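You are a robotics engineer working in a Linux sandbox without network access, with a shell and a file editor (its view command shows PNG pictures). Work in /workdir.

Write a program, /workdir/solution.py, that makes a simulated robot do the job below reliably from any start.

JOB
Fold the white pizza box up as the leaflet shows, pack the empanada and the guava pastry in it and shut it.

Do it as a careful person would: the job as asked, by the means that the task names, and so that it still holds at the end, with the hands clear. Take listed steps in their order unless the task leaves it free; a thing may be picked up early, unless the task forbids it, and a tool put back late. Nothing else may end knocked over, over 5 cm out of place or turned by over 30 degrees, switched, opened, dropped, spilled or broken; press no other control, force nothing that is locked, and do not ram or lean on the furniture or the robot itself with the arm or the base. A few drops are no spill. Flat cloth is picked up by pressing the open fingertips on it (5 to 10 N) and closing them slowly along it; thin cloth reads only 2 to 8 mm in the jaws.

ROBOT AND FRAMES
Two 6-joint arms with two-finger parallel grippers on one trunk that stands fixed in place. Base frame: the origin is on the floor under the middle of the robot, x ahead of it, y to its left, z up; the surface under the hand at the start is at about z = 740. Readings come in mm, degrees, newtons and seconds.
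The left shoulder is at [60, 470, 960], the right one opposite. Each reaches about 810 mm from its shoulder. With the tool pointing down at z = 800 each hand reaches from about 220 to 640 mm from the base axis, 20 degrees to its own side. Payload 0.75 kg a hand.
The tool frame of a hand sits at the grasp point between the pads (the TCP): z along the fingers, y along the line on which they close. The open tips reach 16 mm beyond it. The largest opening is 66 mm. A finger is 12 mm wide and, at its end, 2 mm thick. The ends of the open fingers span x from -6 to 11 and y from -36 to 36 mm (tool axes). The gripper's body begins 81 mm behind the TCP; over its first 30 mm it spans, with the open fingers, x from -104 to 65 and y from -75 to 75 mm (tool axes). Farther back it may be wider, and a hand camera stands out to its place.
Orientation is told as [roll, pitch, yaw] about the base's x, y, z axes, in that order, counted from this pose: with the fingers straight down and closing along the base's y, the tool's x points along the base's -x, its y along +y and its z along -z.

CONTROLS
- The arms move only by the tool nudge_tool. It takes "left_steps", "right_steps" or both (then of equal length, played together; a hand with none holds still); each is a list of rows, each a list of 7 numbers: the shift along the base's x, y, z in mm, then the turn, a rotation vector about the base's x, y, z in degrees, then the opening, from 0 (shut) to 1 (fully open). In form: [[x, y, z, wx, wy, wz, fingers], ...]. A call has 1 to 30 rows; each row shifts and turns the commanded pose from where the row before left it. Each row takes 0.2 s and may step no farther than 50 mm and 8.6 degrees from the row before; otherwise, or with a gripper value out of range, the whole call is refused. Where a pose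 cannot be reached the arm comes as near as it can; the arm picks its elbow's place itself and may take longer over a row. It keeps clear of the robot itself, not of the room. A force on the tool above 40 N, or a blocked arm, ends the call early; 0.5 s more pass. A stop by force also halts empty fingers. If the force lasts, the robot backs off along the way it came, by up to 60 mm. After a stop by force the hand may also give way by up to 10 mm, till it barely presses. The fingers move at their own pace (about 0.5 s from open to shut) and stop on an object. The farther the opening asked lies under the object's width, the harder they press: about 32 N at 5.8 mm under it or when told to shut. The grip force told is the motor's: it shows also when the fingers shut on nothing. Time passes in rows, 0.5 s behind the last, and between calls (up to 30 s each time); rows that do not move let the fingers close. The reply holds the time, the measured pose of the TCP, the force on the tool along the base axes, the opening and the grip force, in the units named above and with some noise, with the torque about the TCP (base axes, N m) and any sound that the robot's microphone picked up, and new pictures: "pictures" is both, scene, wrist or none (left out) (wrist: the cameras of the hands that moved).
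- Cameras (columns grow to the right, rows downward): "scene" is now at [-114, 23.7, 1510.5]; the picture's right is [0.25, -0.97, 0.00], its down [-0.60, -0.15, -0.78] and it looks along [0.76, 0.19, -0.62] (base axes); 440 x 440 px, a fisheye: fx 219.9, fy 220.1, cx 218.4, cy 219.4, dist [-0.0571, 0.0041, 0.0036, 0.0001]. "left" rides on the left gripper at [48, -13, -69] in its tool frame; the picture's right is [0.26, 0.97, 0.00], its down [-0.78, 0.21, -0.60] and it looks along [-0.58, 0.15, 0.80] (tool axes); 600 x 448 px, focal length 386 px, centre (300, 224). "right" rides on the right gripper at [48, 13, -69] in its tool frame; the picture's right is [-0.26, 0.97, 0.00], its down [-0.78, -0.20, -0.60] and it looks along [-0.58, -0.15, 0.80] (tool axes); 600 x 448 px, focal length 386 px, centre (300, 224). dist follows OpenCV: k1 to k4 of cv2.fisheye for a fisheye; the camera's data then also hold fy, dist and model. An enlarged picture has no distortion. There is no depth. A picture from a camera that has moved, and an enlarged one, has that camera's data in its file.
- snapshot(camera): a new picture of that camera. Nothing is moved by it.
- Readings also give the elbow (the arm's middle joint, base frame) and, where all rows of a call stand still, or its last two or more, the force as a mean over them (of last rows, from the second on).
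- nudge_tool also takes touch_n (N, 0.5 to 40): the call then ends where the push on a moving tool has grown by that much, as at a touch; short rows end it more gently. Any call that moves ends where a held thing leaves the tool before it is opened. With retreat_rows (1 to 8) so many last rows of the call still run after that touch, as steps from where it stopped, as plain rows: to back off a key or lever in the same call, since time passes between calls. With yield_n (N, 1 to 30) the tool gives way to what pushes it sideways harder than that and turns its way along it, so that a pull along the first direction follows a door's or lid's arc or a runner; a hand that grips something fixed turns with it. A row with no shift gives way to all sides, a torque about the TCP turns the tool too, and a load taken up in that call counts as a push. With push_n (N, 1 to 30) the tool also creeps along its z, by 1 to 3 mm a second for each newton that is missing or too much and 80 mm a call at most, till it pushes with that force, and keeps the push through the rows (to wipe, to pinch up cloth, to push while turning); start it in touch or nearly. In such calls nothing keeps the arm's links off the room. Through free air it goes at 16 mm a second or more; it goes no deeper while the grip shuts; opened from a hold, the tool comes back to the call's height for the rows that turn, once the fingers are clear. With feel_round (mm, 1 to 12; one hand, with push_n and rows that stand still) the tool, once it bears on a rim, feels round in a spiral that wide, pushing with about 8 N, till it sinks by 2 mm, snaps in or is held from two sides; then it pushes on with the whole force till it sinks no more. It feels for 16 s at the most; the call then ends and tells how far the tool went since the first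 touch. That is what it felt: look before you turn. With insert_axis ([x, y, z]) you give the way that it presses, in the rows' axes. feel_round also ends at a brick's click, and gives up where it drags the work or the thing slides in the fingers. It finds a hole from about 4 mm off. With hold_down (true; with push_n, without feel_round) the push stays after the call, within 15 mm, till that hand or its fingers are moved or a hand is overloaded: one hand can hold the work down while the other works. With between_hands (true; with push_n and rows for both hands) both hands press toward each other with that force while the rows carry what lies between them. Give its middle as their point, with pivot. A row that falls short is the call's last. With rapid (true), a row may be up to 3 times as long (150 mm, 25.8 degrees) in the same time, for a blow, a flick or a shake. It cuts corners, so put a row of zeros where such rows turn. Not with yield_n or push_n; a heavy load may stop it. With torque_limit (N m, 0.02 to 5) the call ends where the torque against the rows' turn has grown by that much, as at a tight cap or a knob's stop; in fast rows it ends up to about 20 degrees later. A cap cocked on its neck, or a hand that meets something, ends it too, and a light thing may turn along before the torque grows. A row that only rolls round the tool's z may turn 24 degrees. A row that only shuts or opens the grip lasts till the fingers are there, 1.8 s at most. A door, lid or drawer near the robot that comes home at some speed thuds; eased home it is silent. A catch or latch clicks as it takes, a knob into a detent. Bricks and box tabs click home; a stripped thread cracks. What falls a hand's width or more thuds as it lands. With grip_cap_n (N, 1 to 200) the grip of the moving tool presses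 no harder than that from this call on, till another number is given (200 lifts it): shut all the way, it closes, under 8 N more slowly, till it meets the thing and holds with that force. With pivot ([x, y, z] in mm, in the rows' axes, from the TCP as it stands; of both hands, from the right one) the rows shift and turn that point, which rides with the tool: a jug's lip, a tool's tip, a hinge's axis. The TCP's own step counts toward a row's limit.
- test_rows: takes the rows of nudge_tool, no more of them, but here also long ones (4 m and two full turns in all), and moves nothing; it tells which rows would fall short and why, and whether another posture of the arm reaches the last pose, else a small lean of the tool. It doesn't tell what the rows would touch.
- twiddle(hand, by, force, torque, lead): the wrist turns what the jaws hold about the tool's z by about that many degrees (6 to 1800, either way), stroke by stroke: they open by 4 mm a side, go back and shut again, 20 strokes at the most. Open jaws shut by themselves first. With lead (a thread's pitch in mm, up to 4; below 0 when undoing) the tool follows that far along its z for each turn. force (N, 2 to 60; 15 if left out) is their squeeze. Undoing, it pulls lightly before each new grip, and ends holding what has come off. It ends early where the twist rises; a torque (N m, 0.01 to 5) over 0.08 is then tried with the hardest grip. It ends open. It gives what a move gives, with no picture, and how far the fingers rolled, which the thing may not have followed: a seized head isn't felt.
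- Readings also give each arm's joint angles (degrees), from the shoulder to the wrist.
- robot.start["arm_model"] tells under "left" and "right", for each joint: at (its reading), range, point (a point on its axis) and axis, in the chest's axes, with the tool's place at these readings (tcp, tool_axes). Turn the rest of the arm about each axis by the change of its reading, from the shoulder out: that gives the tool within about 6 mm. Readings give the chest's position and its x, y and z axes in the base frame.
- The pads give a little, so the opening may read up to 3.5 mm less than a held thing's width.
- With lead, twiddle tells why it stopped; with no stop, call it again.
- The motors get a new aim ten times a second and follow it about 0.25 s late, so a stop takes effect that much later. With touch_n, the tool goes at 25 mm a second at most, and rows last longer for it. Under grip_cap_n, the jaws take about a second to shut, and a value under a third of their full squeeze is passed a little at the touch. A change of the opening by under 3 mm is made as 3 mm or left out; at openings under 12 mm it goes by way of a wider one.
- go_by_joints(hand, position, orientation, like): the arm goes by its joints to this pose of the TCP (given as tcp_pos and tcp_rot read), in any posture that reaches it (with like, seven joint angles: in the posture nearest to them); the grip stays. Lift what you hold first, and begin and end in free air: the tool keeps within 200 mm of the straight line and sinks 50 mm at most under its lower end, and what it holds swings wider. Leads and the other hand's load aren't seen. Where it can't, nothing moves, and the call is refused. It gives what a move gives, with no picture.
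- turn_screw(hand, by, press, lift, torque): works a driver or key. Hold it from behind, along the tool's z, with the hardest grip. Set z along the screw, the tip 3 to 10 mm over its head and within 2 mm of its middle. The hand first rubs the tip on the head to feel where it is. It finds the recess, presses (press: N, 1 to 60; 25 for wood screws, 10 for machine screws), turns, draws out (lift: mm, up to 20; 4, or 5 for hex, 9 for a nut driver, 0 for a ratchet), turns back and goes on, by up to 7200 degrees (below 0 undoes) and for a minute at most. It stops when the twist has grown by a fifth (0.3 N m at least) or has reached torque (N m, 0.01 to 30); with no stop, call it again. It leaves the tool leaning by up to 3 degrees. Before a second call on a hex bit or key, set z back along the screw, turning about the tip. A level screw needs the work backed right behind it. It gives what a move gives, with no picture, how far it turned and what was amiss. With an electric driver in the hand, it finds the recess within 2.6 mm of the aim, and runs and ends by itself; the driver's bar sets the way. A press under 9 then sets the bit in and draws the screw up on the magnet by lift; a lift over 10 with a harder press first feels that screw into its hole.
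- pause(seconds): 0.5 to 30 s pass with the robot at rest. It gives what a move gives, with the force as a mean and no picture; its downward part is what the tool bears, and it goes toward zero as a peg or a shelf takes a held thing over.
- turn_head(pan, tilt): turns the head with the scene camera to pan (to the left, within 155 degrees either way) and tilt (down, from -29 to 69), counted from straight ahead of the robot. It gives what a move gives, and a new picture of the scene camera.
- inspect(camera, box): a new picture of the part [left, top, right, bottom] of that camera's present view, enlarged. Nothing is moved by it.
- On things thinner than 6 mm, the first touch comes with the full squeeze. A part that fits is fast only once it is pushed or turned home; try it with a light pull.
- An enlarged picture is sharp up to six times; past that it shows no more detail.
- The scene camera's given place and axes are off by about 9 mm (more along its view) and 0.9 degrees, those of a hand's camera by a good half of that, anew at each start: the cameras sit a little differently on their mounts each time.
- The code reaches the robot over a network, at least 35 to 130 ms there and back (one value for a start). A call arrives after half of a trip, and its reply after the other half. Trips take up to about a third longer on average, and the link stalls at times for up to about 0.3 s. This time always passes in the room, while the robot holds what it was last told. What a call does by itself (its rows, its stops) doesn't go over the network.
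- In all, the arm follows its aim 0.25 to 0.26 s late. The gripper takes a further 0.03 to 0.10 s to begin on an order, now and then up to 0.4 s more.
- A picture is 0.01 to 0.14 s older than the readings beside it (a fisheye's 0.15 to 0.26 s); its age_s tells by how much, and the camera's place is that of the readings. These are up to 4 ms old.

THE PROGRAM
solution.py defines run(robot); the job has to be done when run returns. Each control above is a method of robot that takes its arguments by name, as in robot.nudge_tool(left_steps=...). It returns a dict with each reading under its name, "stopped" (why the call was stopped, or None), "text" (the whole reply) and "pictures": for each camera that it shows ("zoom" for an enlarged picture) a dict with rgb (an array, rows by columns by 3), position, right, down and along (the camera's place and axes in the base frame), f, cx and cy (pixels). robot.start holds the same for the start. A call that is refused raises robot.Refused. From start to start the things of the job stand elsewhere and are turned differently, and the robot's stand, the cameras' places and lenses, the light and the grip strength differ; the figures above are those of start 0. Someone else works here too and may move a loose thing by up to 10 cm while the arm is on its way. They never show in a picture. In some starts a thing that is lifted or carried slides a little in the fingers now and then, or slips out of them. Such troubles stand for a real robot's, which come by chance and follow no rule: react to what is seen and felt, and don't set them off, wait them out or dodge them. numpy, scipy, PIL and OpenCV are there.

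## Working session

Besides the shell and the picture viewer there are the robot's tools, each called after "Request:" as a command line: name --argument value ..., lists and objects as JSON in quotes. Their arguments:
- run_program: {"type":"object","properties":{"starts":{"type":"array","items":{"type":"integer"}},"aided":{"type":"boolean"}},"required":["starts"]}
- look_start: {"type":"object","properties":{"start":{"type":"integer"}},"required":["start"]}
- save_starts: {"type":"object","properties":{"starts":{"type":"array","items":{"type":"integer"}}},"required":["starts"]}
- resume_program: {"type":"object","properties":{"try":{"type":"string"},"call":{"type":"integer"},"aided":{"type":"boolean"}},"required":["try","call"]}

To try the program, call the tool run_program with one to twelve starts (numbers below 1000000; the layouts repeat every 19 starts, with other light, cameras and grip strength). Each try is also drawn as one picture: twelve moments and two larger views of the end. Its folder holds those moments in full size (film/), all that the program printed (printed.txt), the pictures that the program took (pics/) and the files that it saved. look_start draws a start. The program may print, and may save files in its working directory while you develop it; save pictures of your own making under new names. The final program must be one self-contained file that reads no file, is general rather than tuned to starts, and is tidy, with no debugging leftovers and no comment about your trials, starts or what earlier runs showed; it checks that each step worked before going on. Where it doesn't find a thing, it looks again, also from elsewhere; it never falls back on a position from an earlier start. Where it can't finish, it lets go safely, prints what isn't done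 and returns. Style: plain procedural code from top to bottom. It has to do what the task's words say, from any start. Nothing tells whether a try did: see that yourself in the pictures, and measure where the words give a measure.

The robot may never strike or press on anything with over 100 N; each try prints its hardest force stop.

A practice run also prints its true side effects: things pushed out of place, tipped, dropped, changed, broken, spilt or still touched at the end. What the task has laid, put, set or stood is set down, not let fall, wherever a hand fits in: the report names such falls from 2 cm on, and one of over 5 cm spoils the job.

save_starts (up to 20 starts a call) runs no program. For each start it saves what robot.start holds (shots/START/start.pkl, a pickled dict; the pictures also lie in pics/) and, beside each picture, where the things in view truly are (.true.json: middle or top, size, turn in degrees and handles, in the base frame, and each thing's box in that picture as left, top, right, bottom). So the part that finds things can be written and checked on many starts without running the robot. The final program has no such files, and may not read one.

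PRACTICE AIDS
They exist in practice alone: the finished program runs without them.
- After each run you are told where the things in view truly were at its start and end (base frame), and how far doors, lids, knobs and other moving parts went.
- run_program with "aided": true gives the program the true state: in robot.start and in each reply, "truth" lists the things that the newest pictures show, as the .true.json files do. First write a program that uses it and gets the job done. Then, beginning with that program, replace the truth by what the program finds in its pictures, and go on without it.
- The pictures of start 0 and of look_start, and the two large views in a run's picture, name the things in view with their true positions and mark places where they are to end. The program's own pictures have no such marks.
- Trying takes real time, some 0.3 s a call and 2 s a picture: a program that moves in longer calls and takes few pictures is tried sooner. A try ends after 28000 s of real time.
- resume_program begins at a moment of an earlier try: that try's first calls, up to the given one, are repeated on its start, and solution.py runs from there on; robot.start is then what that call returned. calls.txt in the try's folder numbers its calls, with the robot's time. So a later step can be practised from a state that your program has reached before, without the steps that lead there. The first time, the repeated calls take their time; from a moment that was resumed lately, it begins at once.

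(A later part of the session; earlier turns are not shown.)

View /workdir/pics/m.png

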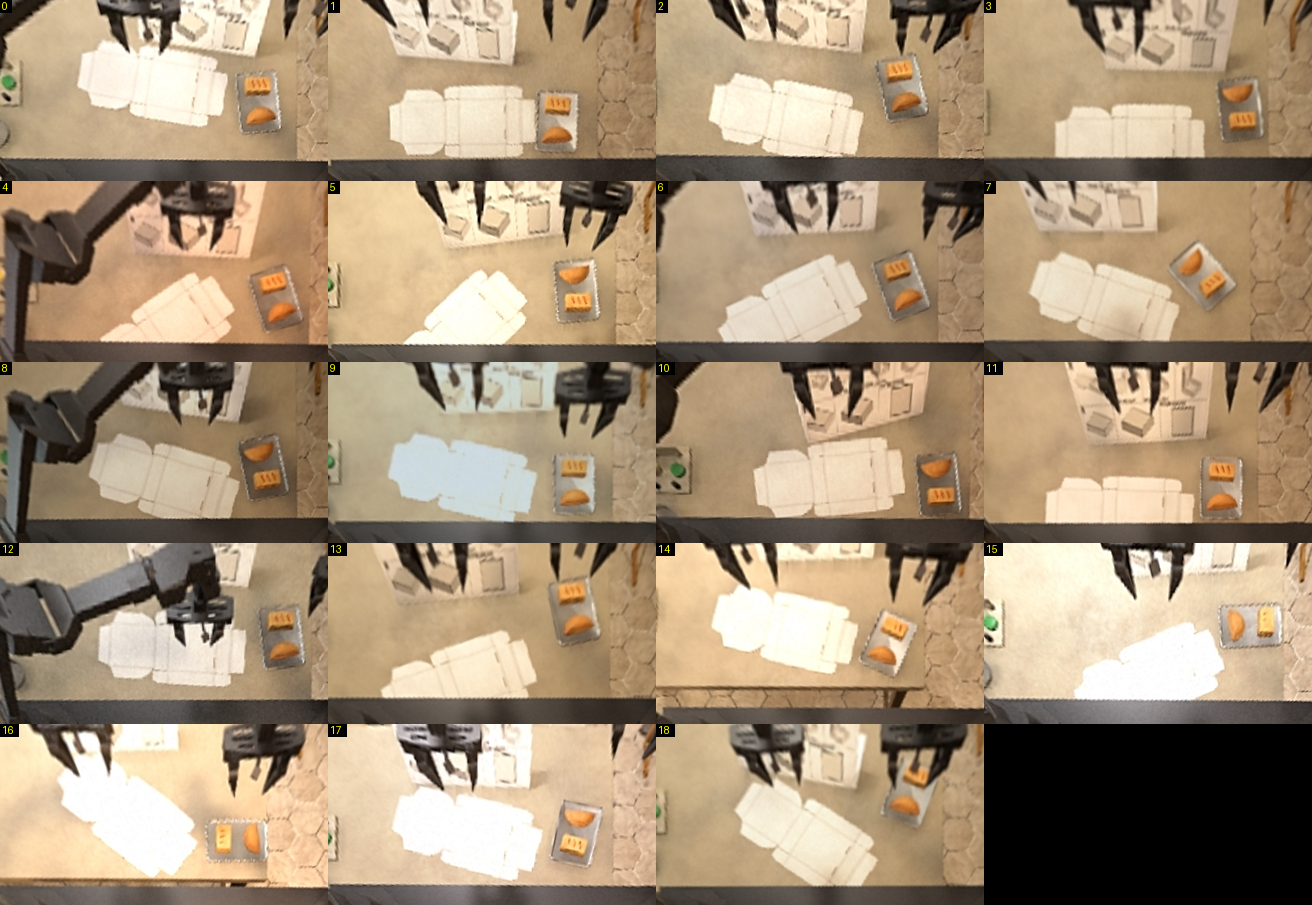

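```bash
cd /workdir/dev; ls -la; wc -l *.py; cat mk.sh l.sh; cat core.py
```

```text
total 3236
drwxr-xr-x 2 agent agent    4096 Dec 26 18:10 .
drwxr-xr-x 8 agent agent    4096 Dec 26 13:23 ..
-rw-r--r-- 1 agent agent    1955 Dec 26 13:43 a1.py
-rw-r--r-- 1 agent agent     261 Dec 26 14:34 a10.py
-rw-r--r-- 1 agent agent     484 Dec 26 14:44 a11.py
-rw-r--r-- 1 agent agent    1310 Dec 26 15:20 a12.py
-rw-r--r-- 1 agent agent     848 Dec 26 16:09 a13.py
-rw-r--r-- 1 agent agent    1723 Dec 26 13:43 a2.py
-rw-r--r-- 1 agent agent    3757 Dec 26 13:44 a3.py
-rw-r--r-- 1 agent agent    1764 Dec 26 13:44 a4.py
-rw-r--r-- 1 agent agent    1551 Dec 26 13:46 a5.py
-rw-r--r-- 1 agent agent    2291 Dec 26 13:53 a6.py
-rw-r--r-- 1 agent agent    1739 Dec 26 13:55 a7.py
-rw-r--r-- 1 agent agent    1301 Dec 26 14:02 a8.py
-rw-r--r-- 1 agent agent    1247 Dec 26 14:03 a9.py
-rw-r--r-- 1 agent agent    1677 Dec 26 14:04 cal.py
-rw-r--r-- 1 agent agent   10126 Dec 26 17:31 core.py
-rw-r--r-- 1 agent agent    4384 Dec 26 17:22 dry.py
-rw-r--r-- 1 agent agent     996 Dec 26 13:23 e1.py
-rw-r--r-- 1 agent agent     760 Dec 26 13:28 e2.py
-rw-r--r-- 1 agent agent    1551 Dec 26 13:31 e3.py
-rw-r--r-- 1 agent agent    1120 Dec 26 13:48 e4.py
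-rw-r--r-- 1 agent agent     777 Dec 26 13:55 e5.py
-rw-r--r-- 1 agent agent     751 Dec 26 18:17 e6.py
-rw-r--r-- 1 agent agent     993 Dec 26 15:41 e7.py
-rw-r--r-- 1 agent agent     221 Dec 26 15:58 e8.py
-rw-r--r-- 1 agent agent 3136207 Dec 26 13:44 fit12.pkl
-rw-r--r-- 1 agent agent    6642 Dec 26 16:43 fold.py
-rw-r--r-- 1 agent agent    1398 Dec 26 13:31 kin.py
-rwxr-xr-x 1 agent agent     143 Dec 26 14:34 l.sh
-rw-r--r-- 1 agent agent    4080 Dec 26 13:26 lib0.py
-rw-r--r-- 1 agent agent    5687 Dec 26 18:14 lid.py
-rw-r--r-- 1 agent agent    3582 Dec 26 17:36 lid_old.py
-rw-r--r-- 1 agent agent     719 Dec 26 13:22 m.py
-rwxr-xr-x 1 agent agent      93 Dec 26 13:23 mk.sh
-rw-r--r-- 1 agent agent    1443 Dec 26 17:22 model.py
-rw-r--r-- 1 agent agent    8144 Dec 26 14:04 see.py
-rw-r--r-- 1 agent agent    1672 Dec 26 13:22 viz.py
   31 a1.py
    7 a10.py
   10 a11.py
   23 a12.py
   17 a13.py
   26 a2.py
   57 a3.py
   32 a4.py
   26 a5.py
   45 a6.py
   34 a7.py
   21 a8.py
   24 a9.py
   25 cal.py
  180 core.py
   68 dry.py
   22 e1.py
   18 e2.py
   29 e3.py
   21 e4.py
   16 e5.py
   14 e6.py
   21 e7.py
    7 e8.py
  102 fold.py
   27 kin.py
   77 lib0.py
   88 lid.py
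   57 lid_old.py
   10 m.py
   19 model.py
  129 see.py
   34 viz.py
 1317 total
#!/bin/bash
cd /workdir/dev; cat "$@" > ../solution.py; python3 -m py_compile ../solution.py
#!/bin/bash
r=$(ls -d /workdir/runs/${1}* | tail -1); echo $r; cut -c1-260 $r/log.txt | sed -z 's/\n     >/ >/g'; cat $r/printed.txt | tail -8
import pickle
import numpy as np
import cv2
from scipy.ndimage import map_coordinates
from scipy.optimize import least_squares
from scipy.spatial.transform import Rotation
np.set_printoptions(precision=1,suppress=True,linewidth=200)
def log(*a):
    with open('log.txt','a') as f: f.write(' '.join(map(str,a))+'\n')
SIDE={'left':-1.,'right':1.}
DOWN=np.diag([-1.,1,-1])
def rv(v): return Rotation.from_rotvec(np.asarray(v,float),degrees=True).as_matrix()
def to_rv(M): return Rotation.from_matrix(M).as_rotvec(degrees=True)
def rz(a):
    c,s=np.cos(np.radians(a)),np.sin(np.radians(a)); return np.array([[c,-s,0],[s,c,0],[0,0,1]])
def ry(a):
    c,s=np.cos(np.radians(a)),np.sin(np.radians(a)); return np.array([[c,0,s],[0,1,0],[-s,0,c]])
def rx(a):
    c,s=np.cos(np.radians(a)),np.sin(np.radians(a)); return np.array([[1,0,0],[0,c,-s],[0,s,c]])
def chain(h,q):
    s=SIDE[h]; p0=np.array([60,-470*s,960.])
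    A=rz(s*q[0]); B=A@ry(q[1]); p1=p0+B@[60,0,300]
    C=B@ry(q[2]); p2=p1+300*C[:,2]
    D=C@rz(s*q[3]); R=D@ry(q[4])@rz(s*q[5])
    return [p0,p0,p1,p2,p2,p2],[s*A[:,2],A[:,1],A[:,1],s*C[:,2],D[:,1],s*R[:,2]],p2+200*R[:,2],R
def fk(h,q): return chain(h,q)[2:]
def jac(h,q):
    P,A,p,R=chain(h,q)
    return np.array([np.r_[np.cross(a,p-o),a] for o,a in zip(P,A)]).T
def reach(h,p,R): return np.linalg.norm(p-200*R[:,2]-[60,-470*SIDE[h],960])
def ik(h,p,R):
    s=SIDE[h]; w=p-200*R[:,2]-[60,-470*s,960]
    r=np.hypot(w[0],w[1]); d=min(np.linalg.norm(w),605.9); L=np.hypot(60,300)
    q1=np.degrees(np.arctan2(w[1],w[0]))
    q2=np.degrees(np.arctan2(r,w[2])-np.arccos((L*L+d*d-9e4)/(2*L*d)))-11.3099
    q3=191.3099-np.degrees(np.arccos((L*L+9e4-d*d)/(600*L)))
    M=(rz(q1)@ry(q2+q3)).T@R
    return np.array([s*q1,q2,q3,*np.degrees([s*np.arctan2(M[1,2],M[0,2]),np.arccos(np.clip(M[2,2],-1,1)),s*np.arctan2(M[2,1],-M[2,0])])])
DRY=None
class S: pass
class Arm: pass
STIFF=np.array([170,210,450,75,190,17])*1e3
def lag(h,q,dirn):
    lever=jac(h,q)[2]
    return lever*[0,.00165,.0012,.002,.002,0]-[0,.5,0,0,0,0]+(abs(lever)*[0,.0011,0,0,0,0]+[.18,.63,.42,.25,.3,.22])*dirn
def read_pose(r,h): return np.array(r[h+'_tcp_pos'],float),Rotation.from_euler('xyz',r[h+'_tcp_rot'],degrees=True).as_matrix()@DOWN
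def call(name,**kw):
    r=getattr(S.robot,name)(**kw); S.n+=1
    if 'left_tcp_pos' in r:
        S.r=r
        for h,a in S.arm.items(): a.q=ik(h,*read_pose(r,h))
    return r
def init(robot):
    S.robot=robot; S.r=robot.start; S.n=0; S.arm={h:Arm() for h in SIDE}
    for h,a in S.arm.items():
        a.q=ik(h,*read_pose(S.r,h)); a.off=np.zeros(6); a.trim=np.zeros(6); a.dirn=np.zeros(6); a.grip=1.; a.push=np.zeros(3)
def save(name=None):
    pickle.dump({k:(v if k!='arm' else {h:vars(a) for h,a in v.items()}) for k,v in vars(S).items() if not k.startswith('_') and k not in('robot','r')},open(f'st_{S.n}.pkl','wb'))
def restore(robot,run,n=None):
    import glob
    S.robot=robot; S.r=robot.start
    path=run if n is None else glob.glob(f'/workdir/runs/{run}_*/st_{n}.pkl')[0]
    for k,v in pickle.load(open(path,'rb')).items():
        if k=='arm':
            S.arm={h:Arm() for h in v}
            for h in v: vars(S.arm[h]).update(v[h])
        else: setattr(S,k,v)
def pose(h): return fk(h,S.arm[h].q+S.arm[h].off)
def jump(h,p,R):
    a=S.arm[h]; a.cmd=fk(h,ik(h,np.array(p,float),R)-a.off); a.goal=(np.array(p,float),R); a.push=np.zeros(3)
    r=call('go_by_joints',hand=h,position=[float(x) for x in a.cmd[0]],orientation=[float(x) for x in Rotation.from_matrix(a.cmd[1]@DOWN).as_euler('xyz',degrees=True)],like=[float(x) for x in np.insert(ik(h,*a.cmd),2,0)])
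    show('jump',[h])
def show(tag,hs):
    for h in hs:
        a=S.arm[h]; p,R=pose(h); t=p+R@a.tip if hasattr(a,'tip') else p; g=a.goal[0]+a.goal[1]@a.tip if hasattr(a,'tip') else a.goal[0]
        f=lambda x,k=1:','.join('%.*f'%(k,y) for y in x)
        log(S.n,tag,h[0],'at',f(S.B.T@(t-S.c)),'err',f(S.B.T@(t-g)),'F',f(S.B.T@np.array(S.r[h+'_wrist_force']),0),'w%.0f/%.0f'%(S.r[h+'_grip_width'],S.r[h+'_finger_force']),'r%.0f'%reach(h,p,R),'STOP' if S.r['stopped'] else '')
def loaded(h,p,R,push):
    q=ik(h,p,R); return q+np.degrees(jac(h,q).T@np.r_[push,np.cross(R@S.arm[h].tip,push)]/STIFF)
def tip(h):
    p,R=pose(h); return S.B.T@(p+R@S.arm[h].tip-S.c)
def go(tag='',left=None,right=None,step=25,turn=6,n=1,**kw):
    """targets: (tcp position, axes, grip, push offset[, point in the tool that goes straight])"""
    T={h:(t if isinstance(t,list) else [t]) for h,t in(('left',left),('right',right)) if t is not None}
    way={h:[] for h in T}; last={h:(*S.arm[h].goal,S.arm[h].grip,S.arm[h].push) for h in T}
    for i in range(max(len(t) for t in T.values())):
        k=n; nxt={}
        for h,t in T.items():
            p,R,g,push,tp=nxt[h]=t[min(i,len(t)-1)]
            p0,R0=last[h][:2]; S.arm[h].tip=tp
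            k=max(k,int(np.ceil(max(np.linalg.norm(p+R@tp-p0-R0@tp)/step,np.linalg.norm(to_rv(R@R0.T))/turn)-1e-6)))
        for h,(p,R,g,push,tp) in nxt.items():
            p0,R0,g0,push0=last[h]; w=to_rv(R@R0.T)
            for f in np.arange(1,k+1)/k:
                Rf=rv(w*f)@R0
                way[h].append(((p0+R0@tp)*(1-f)+(p+R@tp)*f-Rf@tp,Rf,g,push0*(1-f)+push*f))
            last[h]=(p,R,g,push)
    if DRY: DRY(tag,way)
    rows={}; fast=3 if kw.get('rapid') else 1
    for h,w in way.items():
        a=S.arm[h]; rows[h]=[]; q0=a.q+a.off if not a.push.any() else ik(h,a.goal[0]+.2*a.push,a.goal[1])
        p0=a.goal[0]
        for p,R,g,push in w:
            q,ql=ik(h,p+.2*push,R),loaded(h,p,R,push)
            if push.any() and np.linalg.norm(p-p0)<.01: a.dirn=np.clip((ql-ik(h,p,R))/.3,-1,1)
            else: a.dirn=np.clip(a.dirn*(1 if push.any() else .6)+(q-q0)/.12,-1,1)
            p0,q0,qc=p,q,ql-a.off+lag(h,q,a.dirn)
            pc,Rc=fk(h,qc)
            d,t=pc-a.cmd[0],to_rv(Rc@a.cmd[1].T); f=1/max(1,np.linalg.norm(d)/49.5/fast,np.linalg.norm(t)/8.5/fast)
            rows[h].append([*map(float,d*f),*map(float,t*f),float(g)]); a.cmd=(a.cmd[0]+d*f,rv(t*f)@a.cmd[1])
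        a.goal=(p,R); a.grip=g; a.push=push
    pics=kw.pop('pictures','none')
    for h in rows: rows[h]+=[[0,0,0,0,0,0,rows[h][-1][6]]]*kw.get('rest',0)
    kw.pop('rest',0); N=len(rows[h])
    for i in range(0,N,30):
        r=call('nudge_tool',**{h+'_steps':rows[h][i:i+30] for h in rows},pictures=pics if i+30>=N else 'none',**kw)
        extra=[l for l in r['text'].split('\n') if not l.startswith(('stops so','left_','right_','t:','chest','head','left joints','right joints'))]
        if extra: log('   text:',extra)
        if r['stopped'] or 'now the measured' in r['text'] or 'out of reach' in r['text']:
            for h in rows:
                a=S.arm[h]; a.cmd=fk(h,a.q+lag(h,a.q,0)); a.goal=pose(h); a.push=np.zeros(3); a.lost=True
            break
    if tag: show(tag,T)
    if tag: angles(r)
    save()
    if 'out of reach' in r['text'] or r['stopped'] and not kw.get('touch_n'): raise Exception('stopped')
    return r
def project(c,P):
    d=np.asarray(P,float)-c['position']
    x,y,z=d@c['right'],d@c['down'],d@c['along']
    if c.get('model')=='fisheye':
        r=np.hypot(x,y)+1e-9; th=np.arctan2(r,z); k=c['dist']
        td=th*(1+k[0]*th**2+k[1]*th**4+k[2]*th**6+k[3]*th**8)
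        return np.stack([c['cx']+c['f']*td*x/r,c['cy']+c['fy']*td*y/r],-1)
    z=np.maximum(z,1.)
    return np.stack([c['cx']+c['f']*x/z,c['cy']+c['f']*y/z],-1)
def head(pan,tilt): S.scene=dict(call('turn_head',pan=pan,tilt=tilt)['pictures']['scene'],rgb=None)
def zoom(P,half=36):
    u,v=project(S.scene,P)
    r=call('inspect',camera='scene',box=[int(u-half),int(v-half),int(u+half),int(v+half)])
    angles(r)
    return r['pictures']['zoom']
def snap(h):
    r=call('snapshot',camera=h); angles(r); return r['pictures'][h]
SHORT={'left side':'LS','right side':'RS','left back ear':'LBE','right back ear':'RBE','left front ear':'LFE','right front ear':'RFE','back wall':'BW','front wall':'FW','wall top':'WT','inner wall':'IW','lid':'LID','lid flap':'FLAP','left lid wing':'LW','right lid wing':'RW'}
def things(r): return {x['name']:x for x in r.get('truth') or []}
def angles(r):
    T=things(r); b=T.get('white pizza box'); old=getattr(S,'ang',{}); new={k:T['white pizza box '+n]['now'] for n,k in SHORT.items() if 'white pizza box '+n in T}
    if b: new['box']=(*map(int,b['centre']),int(b['yaw']),b['tilt'])
    S.ang=dict(old,**new)
    out=[f"{k}={v}".replace(' ','') if k=='box' else f"{k}={v:.{int(abs(v)<10)}f}" for k,v in new.items() if (v!=old.get(k) if k=='box' else abs(v-old.get(k,0))>.6)]
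    if out: log('     >',' '.join(out))
def W(u,v,z): return S.c+S.B@np.array([u,v,z],float)
def aim(lean,toward,roll):
    """the fingers lean by `lean` degrees toward the bearing `toward` in the box frame; roll is the hand's yaw before leaning"""
    return S.B@rv(rz(toward)@[0,-lean,0])@rz(roll)@DOWN
def at(P,R,g=0,side=0,push=(0,0,0),depth=0):
    tp=np.array([3.4,side*33*g,16.-depth])
    return (W(*P)-R@tp,R,g,S.B@np.array(push,float),tp)
def truth_box(off=(-4.8,3.0,.4)):
    r=call('snapshot',camera='scene'); S.scene=dict(r['pictures']['scene'],rgb=None); T=things(r); P,Q=[[0,0]],[T['white pizza box']['centre'][:2]] if 'white pizza box' in T else None
    if Q is None: P,Q=[],[]
    for n,p in(('left side',(-81.5,0)),('right side',(81.5,0)),('front wall',(0,-86.3)),('back wall',(0,86.3))):
        if 'white pizza box '+n in T: P.append(p); Q.append(T['white pizza box '+n]['pivot'][:2])
    P,Q=np.array(P,float)@[1,1j],np.array(Q,float)@[1,1j]
    a=np.angle(((Q-Q.mean())*np.conj(P-P.mean())).sum()); c=Q.mean()-P.mean()*np.exp(1j*a)
    set_box(np.array([c.real,c.imag,np.degrees(a)])+off); log('TRUE',S.box,len(P)); save()
def shots(h='both'):
    zoom(W(0,40,30),50)
    for k in SIDE:
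        if h in(k,'both'): snap(k)
    save()
def need(k,lo):
    if not DRY and S.ang.get(k,0)<lo: shots('')
    if not DRY and S.ang.get(k,0)<lo: raise Exception(k+' failed')
def run(robot):
    try: main(robot)
    except Exception as e:
        import traceback; log('CRASH',repr(e),[(f.name,f.lineno) for f in traceback.extract_tb(e.__traceback__)])
        if DRY: raise
```

```bash
cd /workdir/dev; cat see.py cal.py model.py
```

```text
TABLE=740.
CARD=2.9
HALF=[(61,334.5),(72.5,296),(77.5,295.5),(77.5,288),(116.5,273),(116.5,183),(110,170),(101,156.5),(91,146),(85,141.5),(77.5,140),(77.5,134),(81,134),(81,84),(84.5,84),(84.5,138),(117,138),(127.3,118),(127.3,83.5),(129,83.5),(129,-83),(127.3,-83),(127,-123),(116.5,-142),(84.5,-142),(84.5,-83),(82,-83),(82,-134.5),(78.5,-134.5),(75.5,-186),(61.5,-186),(60,-189),(29,-189),(27.5,-186)]
OUTLINE=np.array(HALF+[(-u,v) for u,v in HALF[::-1]])
SLOT=np.array([(26.5,-77),(26.5,-81.5),(63,-81.5),(63,-77)])
def rim(poly,step=4.):
    """Points along a polygon's edges, with the normals that point to the card's side."""
    P,N=[],[]
    for a,b in zip(poly,np.roll(poly,-1,0)):
        L=np.linalg.norm(b-a); t=(b-a)/max(L,1e-6)
        for s in np.arange(2.5,L-2,step) if L>8 else []:
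            P.append([*(a+t*s),CARD]); N.append([t[1],-t[0],0])
    return np.array(P),np.array(N)
RIM_P,RIM_N=(np.vstack(x) for x in zip(rim(OUTLINE),rim(SLOT),rim(SLOT[::-1]*[-1,1])))
RIM_FINE=(abs(abs(RIM_P[:,0])-83)<3)&(abs(RIM_P[:,1])<139)|(abs(RIM_P[:,0])<65)&(abs(RIM_P[:,1]+79)<5)
def placed(box,P):
    return np.asarray(P,float)@rz(box[2]).T+[box[0],box[1],TABLE]
def shifted(c,p,R):
    """The camera after a turn R about its own place and a shift p."""
    return dict(c,position=c['position']+p,right=R@c['right'],down=R@c['down'],along=R@c['along'])
def carried(c,old,new):
    """The camera after the frame that it rides on went from one pose to another."""
    R=new[1]@old[1].T
    return shifted(c,new[0]+R@(c['position']-old[0])-c['position'],R)
HOME_FRAME=(np.zeros(3),np.eye(3))
def take(h,r=None):
    r=r or call('snapshot',camera=h)
    c=carried(r['pictures'][h],read_pose(r,h),HOME_FRAME)
    return dict(c,hand=h,q=ik(h,*read_pose(r,h)))
def true_cam(c,off=None,mount=None):
    if 'hand' not in c:
        m=S.head if mount is None else mount
        return shifted(c,m[:3],rv(m[3:]))
    a=S.arm[c['hand']]; m=a.mount if mount is None else mount
    return carried(shifted(c,m[:3],rv(m[3:])),HOME_FRAME,fk(c['hand'],c['q']+(a.off if off is None else off)))
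def dark_parts(c):
    v=c['rgb'].max(2)
    m=cv2.morphologyEx((v<.36*np.percentile(v,92)).astype(np.uint8),cv2.MORPH_OPEN,np.ones((11,11)))
    return cv2.dilate(m,np.ones((7,7)))
def prepared(c):
    if 'white' not in c:
        b=cv2.GaussianBlur(c['rgb'][...,2].astype(np.float32),(0,0),.8)
        c['white']=b*200/np.percentile(b,92); c['dark']=dark_parts(c)
    return c
def top_view(c,img,xs,ys,z):
    X,Y=np.meshgrid(xs,ys,indexing='ij'); P=np.stack([X,Y,0*X+z],-1)
    uv=project(c,P).astype(np.float32); h,w=img.shape[:2]
    seen=(uv>2).all(-1)&(uv<[w-3,h-3]).all(-1)&((P-c['position'])@c['along']>20)
    return cv2.remap(img,uv[...,0],uv[...,1],cv2.INTER_LINEAR),seen
def match_blank(c,centre,span,yaws):
    """Best place and yaw of the flat blank's outline in a picture, within span of centre."""
    s=3.; n=int((span+350)/s); xs=centre[0]+np.arange(-n,n+1)*s; ys=centre[1]+np.arange(-n,n+1)*s
    white,seen=top_view(c,c['white'],xs,ys,TABLE+CARD); dark,_=top_view(c,c['dark'],xs,ys,TABLE+CARD)
    good=cv2.erode((seen&(dark==0)).astype(np.uint8),np.ones((5,5)))
    white=cv2.GaussianBlur(white,(0,0),1.)
    g=np.stack(np.gradient(white),-1)*good[...,None]; m=np.linalg.norm(g,axis=-1,keepdims=True)
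    g=cv2.GaussianBlur((g*m/(m*m+25)).astype(np.float32),(0,0),1.5)
    best=(-1e9,); k=int(350/s)
    for yaw in yaws:
        T=np.zeros((2*k+1,2*k+1,2),np.float32); ij=np.round((RIM_P[~RIM_FINE]@rz(yaw).T)[:,:2]/s).astype(int)+k
        np.add.at(T,(ij[:,0],ij[:,1]),(RIM_N[~RIM_FINE]@rz(yaw).T)[:,:2])
        score=cv2.matchTemplate(g,T,cv2.TM_CCORR); i,j=np.unravel_index(score.argmax(),score.shape)
        best=max(best,(float(score[i,j]),xs[i+k],ys[j+k],yaw))
    return np.array(best[1:]),best[0]
def find_edges(c,X,N,T,w,img=None,least=10):
    """For model points X (tangent T, brighter toward N) the nearest edge in the picture, within w pixels."""
    uv=project(c,X); t=project(c,X+T)-uv; n=np.c_[t[:,1],-t[:,0]]/(np.linalg.norm(t,axis=1)[:,None]+1e-9)
    n*=np.where(((project(c,X+N)-uv)*n).sum(1)<0,-1,1)[:,None]
    s=np.arange(-w-1,w+1.1,.5); Q=uv[:,None]+n[:,None]*s[None,:,None]; at=[Q[...,1],Q[...,0]]
    v=map_coordinates(c['white'] if img is None else img,at,order=1,cval=np.nan)
    bad=np.isnan(v)|(map_coordinates(c['dark'],at,order=0,cval=1)>0 if img is None else False)
    g=np.where(bad[:,4:]|bad[:,:-4],0,v[:,4:]-v[:,:-4]); s=s[2:-2]; i=np.arange(len(g))
    k=np.clip((g*np.exp(-.5*(s/w)**2)).argmax(1),1,len(s)-2)
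    seen=~bad[:,len(s)//2+2]&((X-c['position'])@c['along']>30)
    off=s[k]+np.clip(.25*(g[i,k-1]-g[i,k+1])/np.minimum(g[i,k-1]-2*g[i,k]+g[i,k+1],-1e-6),-.5,.5)
    return uv+n*off[:,None],n,seen&(g[i,k]>least),seen
def misfit(c,X,uv,n): return ((project(c,X)-uv)*n).sum(1)
def trace_blank(c,box,wide=True,widths=(24,16,10,6,4,3)):
    """Lays the outline on a picture; gives the edge points that agree with it, and their share of those in view."""
    X=placed(box,RIM_P); N=RIM_N@rz(box[2]).T; T=np.cross(N,[0,0,1]); x=np.zeros(6)
    if wide:
        found,_=match_blank(c,box[:2],60,box[2]+np.arange(-10,10.1,2))
        c=carried(c,(placed(found,[0,0,0]),rz(found[2])),(placed(box,[0,0,0]),rz(box[2])))
    for w in widths:
        uv,n,ok,seen=find_edges(shifted(c,x[:3],rv(x[3:])),X,N,T,w); ok&=~RIM_FINE|(w<7)
        x=least_squares(lambda y:np.r_[misfit(shifted(c,y[:3],rv(y[3:])),X[ok],uv[ok],n[ok]),y[:3]/20,y[3:]/4],x,loss='cauchy',f_scale=max(.7,w/6),max_nfev=15).x
    ok&=abs(misfit(shifted(c,x[:3],rv(x[3:])),X,uv,n))<1.5
    return (RIM_P[ok],uv[ok],n[ok]),ok.sum()/max(seen.sum(),150)
def finger_edges():
    X,N,T=[],[],[]
    for s in(-1,1):
        a,b=np.array([-1.53,33*s,16]),np.array([8.29,33*s,16])
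        for p,d,n in((a,b-a,[0,0,1]),(a,[-10.5,2.8*s,-30],[-1,0,0]),(b+[0,2*s,0],[4.5,9.4*s,-22],[.3,s,.5])):
            for f in np.linspace(.15,.9,12): X.append(p+f*np.array(d)); N.append(n); T.append(np.array(d)/np.linalg.norm(d))
    return np.array(X),np.array(N,float),np.array(T)
def fit_mount(views):
    """How a hand's camera sits on its mount, from the open fingers, which stand still in all its pictures."""
    c=views[0]; X,N,T=finger_edges()
    img=cv2.GaussianBlur(np.mean([v['rgb'].mean(2) for v in views],0).astype(np.float32),(0,0),.8)
    img=np.sqrt(img/np.percentile(img,90))*200; best=None
    for z in(-8,0,8):
        x=np.array([0,0,z,0,0,0.])
        for w in(60,45,30,18,10,5,3):
            uv,n,ok,_=find_edges(shifted(c,x[:3],rv(x[3:])),X,N,T,w,img,8)
            x=least_squares(lambda y:np.r_[misfit(shifted(c,y[:3],rv(y[3:])),X[ok],uv[ok],n[ok]),y[:3]/8,y[3:]/.6*(1+w/4)],x,loss='soft_l1',f_scale=max(.5,w/10)).x
        good=(ok&(abs(misfit(shifted(c,x[:3],rv(x[3:])),X,uv,n))<1)).mean()
        if best is None or good>best[1]: best=(x,good)
        if good>.9: break
    return best
TYPICAL=np.array([40,22,95,5,62,-20.])
def adjust(views):
    """Joint offsets, camera mounts and the blank's place that explain all traced outlines at once."""
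    hands=list(SIDE); X=finger_edges()[0][[0,11,36,47]]
    def unpack(x): return x[:3],x[3:9],{h:(x[9+12*i:15+12*i],x[15+12*i:21+12*i]) for i,h in enumerate(hands)}
    def tips(c,m): return (X-c['position']-m[:3])@rv(m[3:])
    first={v['hand']:v for v in views if 'hand' in v}
    def residuals(x):
        box,head,arms=unpack(x); out=[head[:3]/7,head[3:]/.7]
        for v in views:
            cam=true_cam(v,*arms[v['hand']]) if 'hand' in v else true_cam(v,mount=head)
            P,uv,n=v['edges']; out.append(misfit(cam,placed(box,P),uv,n)*.3)
        for h,(off,m) in arms.items():
            out+=[off/[2,1.5,2,4,3,4.],m[3:]/.35,jac(h,TYPICAL)[:3]@np.radians(off)/4]
            out.append((tips(first[h],m)-tips(first[h],S.arm[h].by_fingers)).ravel()/.25 if h in first else m[:3])
        return np.concatenate(out)
    x=least_squares(residuals,np.r_[S.box,S.head,*[np.r_[S.arm[h].off,S.arm[h].mount] for h in hands]],max_nfev=12)
    S.box,S.head,arms=unpack(x.x)
    for h in hands: S.arm[h].off,S.arm[h].mount=arms[h]
    return np.sqrt(np.mean(x.fun**2))/.3
def upright(lean,toward,roll): return rv(rz(toward)@[0,-lean,0])@rz(roll)@DOWN
def set_box(box):
    S.box=np.array(box,float); S.c=placed(S.box,[0,0,0]); S.B=rz(S.box[2])
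def free(p,R,g=1.): return (np.array(p,float),R,g,np.zeros(3),np.zeros(3))
def view_pose(h,P,R,d):
    s=SIDE[h]; p=P-R@(np.array([-.58,-.15*s,.8])*d+[48,13*s,-69]); home=np.array([60,-470*s,0])
    while reach(h,p,R)>555: p=p+5*np.r_[(home-p)[:2],0]/np.linalg.norm((home-p)[:2])
    return free(p,R)
def calibrate():
    set_box([380,90,0]); S.head=np.zeros(6)
    for h,s in SIDE.items(): jump(h,[300,-430*s,1000],rz(50*s)@DOWN)
    head(10,55)
    sc=prepared(zoom([380,70,TABLE],95))
    box,score=match_blank(sc,(380,90),220,np.arange(-60,61,3)); set_box(box)
    sc['edges'],share=trace_blank(sc,S.box); views=[sc]; log('blank',box,score,share)
    for i,(lean,toward,roll,d,v) in enumerate(((5,90,75,330,0),(12,150,35,270,-10),(15,20,110,280,20))):
        r=go(pictures='wrist',step=40,turn=7.5,rest=1,**{h:view_pose(h,W(0,50-s*(70+v),0),upright(lean,toward*s,roll*s),d) for h,s in SIDE.items()})
        for h,a in S.arm.items():
            v=prepared(take(h,r)); views.append(v)
            if i!=1: a.mount,good=fit_mount([v for v in views if v.get('hand')==h]); a.by_fingers=a.mount; log(h,'mount',a.mount,good)
            v['edges'],v['share']=trace_blank(true_cam(v),S.box,i==0,(24,16,10,6,4,3)); log(h,'%.2f'%v['share'],len(v['edges'][0]))
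            a.goal=fk(h,ik(h,*a.goal)-a.off)
        rms=adjust([v for v in views if v.get('share',1)>.7]); set_box(S.box)
        for h,a in S.arm.items(): a.goal=fk(h,ik(h,*a.goal)+a.off); log(h,a.off,a.mount)
        log('rms',rms,S.box,S.head)
def mirrored(half): return half+[(-u,v) for u,v in half[::-1]]
PANELS={'base':(None,None,None,mirrored([(81.5,86.3),(81.5,-86.3)])),
 'FW':('base',(0,-86.3),(0,-1),mirrored([(82,-86.3),(82,-134.5)])),
 'WT':('FW',(0,-134.5),(0,-1),mirrored([(78.5,-134.5),(78.5,-141)])),
 'IW':('WT',(0,-141),(0,-1),mirrored([(78.5,-141),(75.5,-186)])),
 'BW':('base',(0,86.3),(0,1),mirrored([(81,86.3),(81,134)])),
 'LID':('BW',(0,134),(0,1),mirrored([(77.5,134),(77.5,296)])),
 'FLAP':('LID',(0,296),(0,1),mirrored([(72.5,296),(61,334.5)]))}
for k,s in(('L',-1),('R',1)):
    PANELS[k+'S']=('base',(81.5*s,0),(s,0),[(s*u,v) for u,v in((81.5,83.5),(129,83.5),(129,-83.5),(81.5,-83.5))])
    PANELS[k+'BE']=(k+'S',(0,83.5),(0,1),[(s*u,v) for u,v in((84.5,83.5),(84.5,138),(117,138),(127.3,118),(127.3,83.5))])
    PANELS[k+'FE']=(k+'S',(0,-83.5),(0,-1),[(s*u,v) for u,v in((84.5,-83.5),(84.5,-142),(116.5,-142),(127,-123),(127.3,-83.5))])
    PANELS[k+'W']=('LID',(77.5*s,0),(s,0),[(s*u,v) for u,v in((77.5,140),(85,141.5),(91,146),(101,156.5),(110,170),(116.5,183),(116.5,273),(77.5,288))])
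def panel_pose(name,angles):
    """Turn and shift that take a panel from the flat blank to where the folds put it, in the box frame."""
    parent,hinge,out,_=PANELS[name]
    if parent is None: return np.eye(3),np.zeros(3)
    A,t=panel_pose(parent,angles); o=np.array([*hinge,CARD/2]); R=rv(np.cross([*out,0],[0,0,1])*angles.get(name,0))
    return A@R,A@(o-R@o)+t
```

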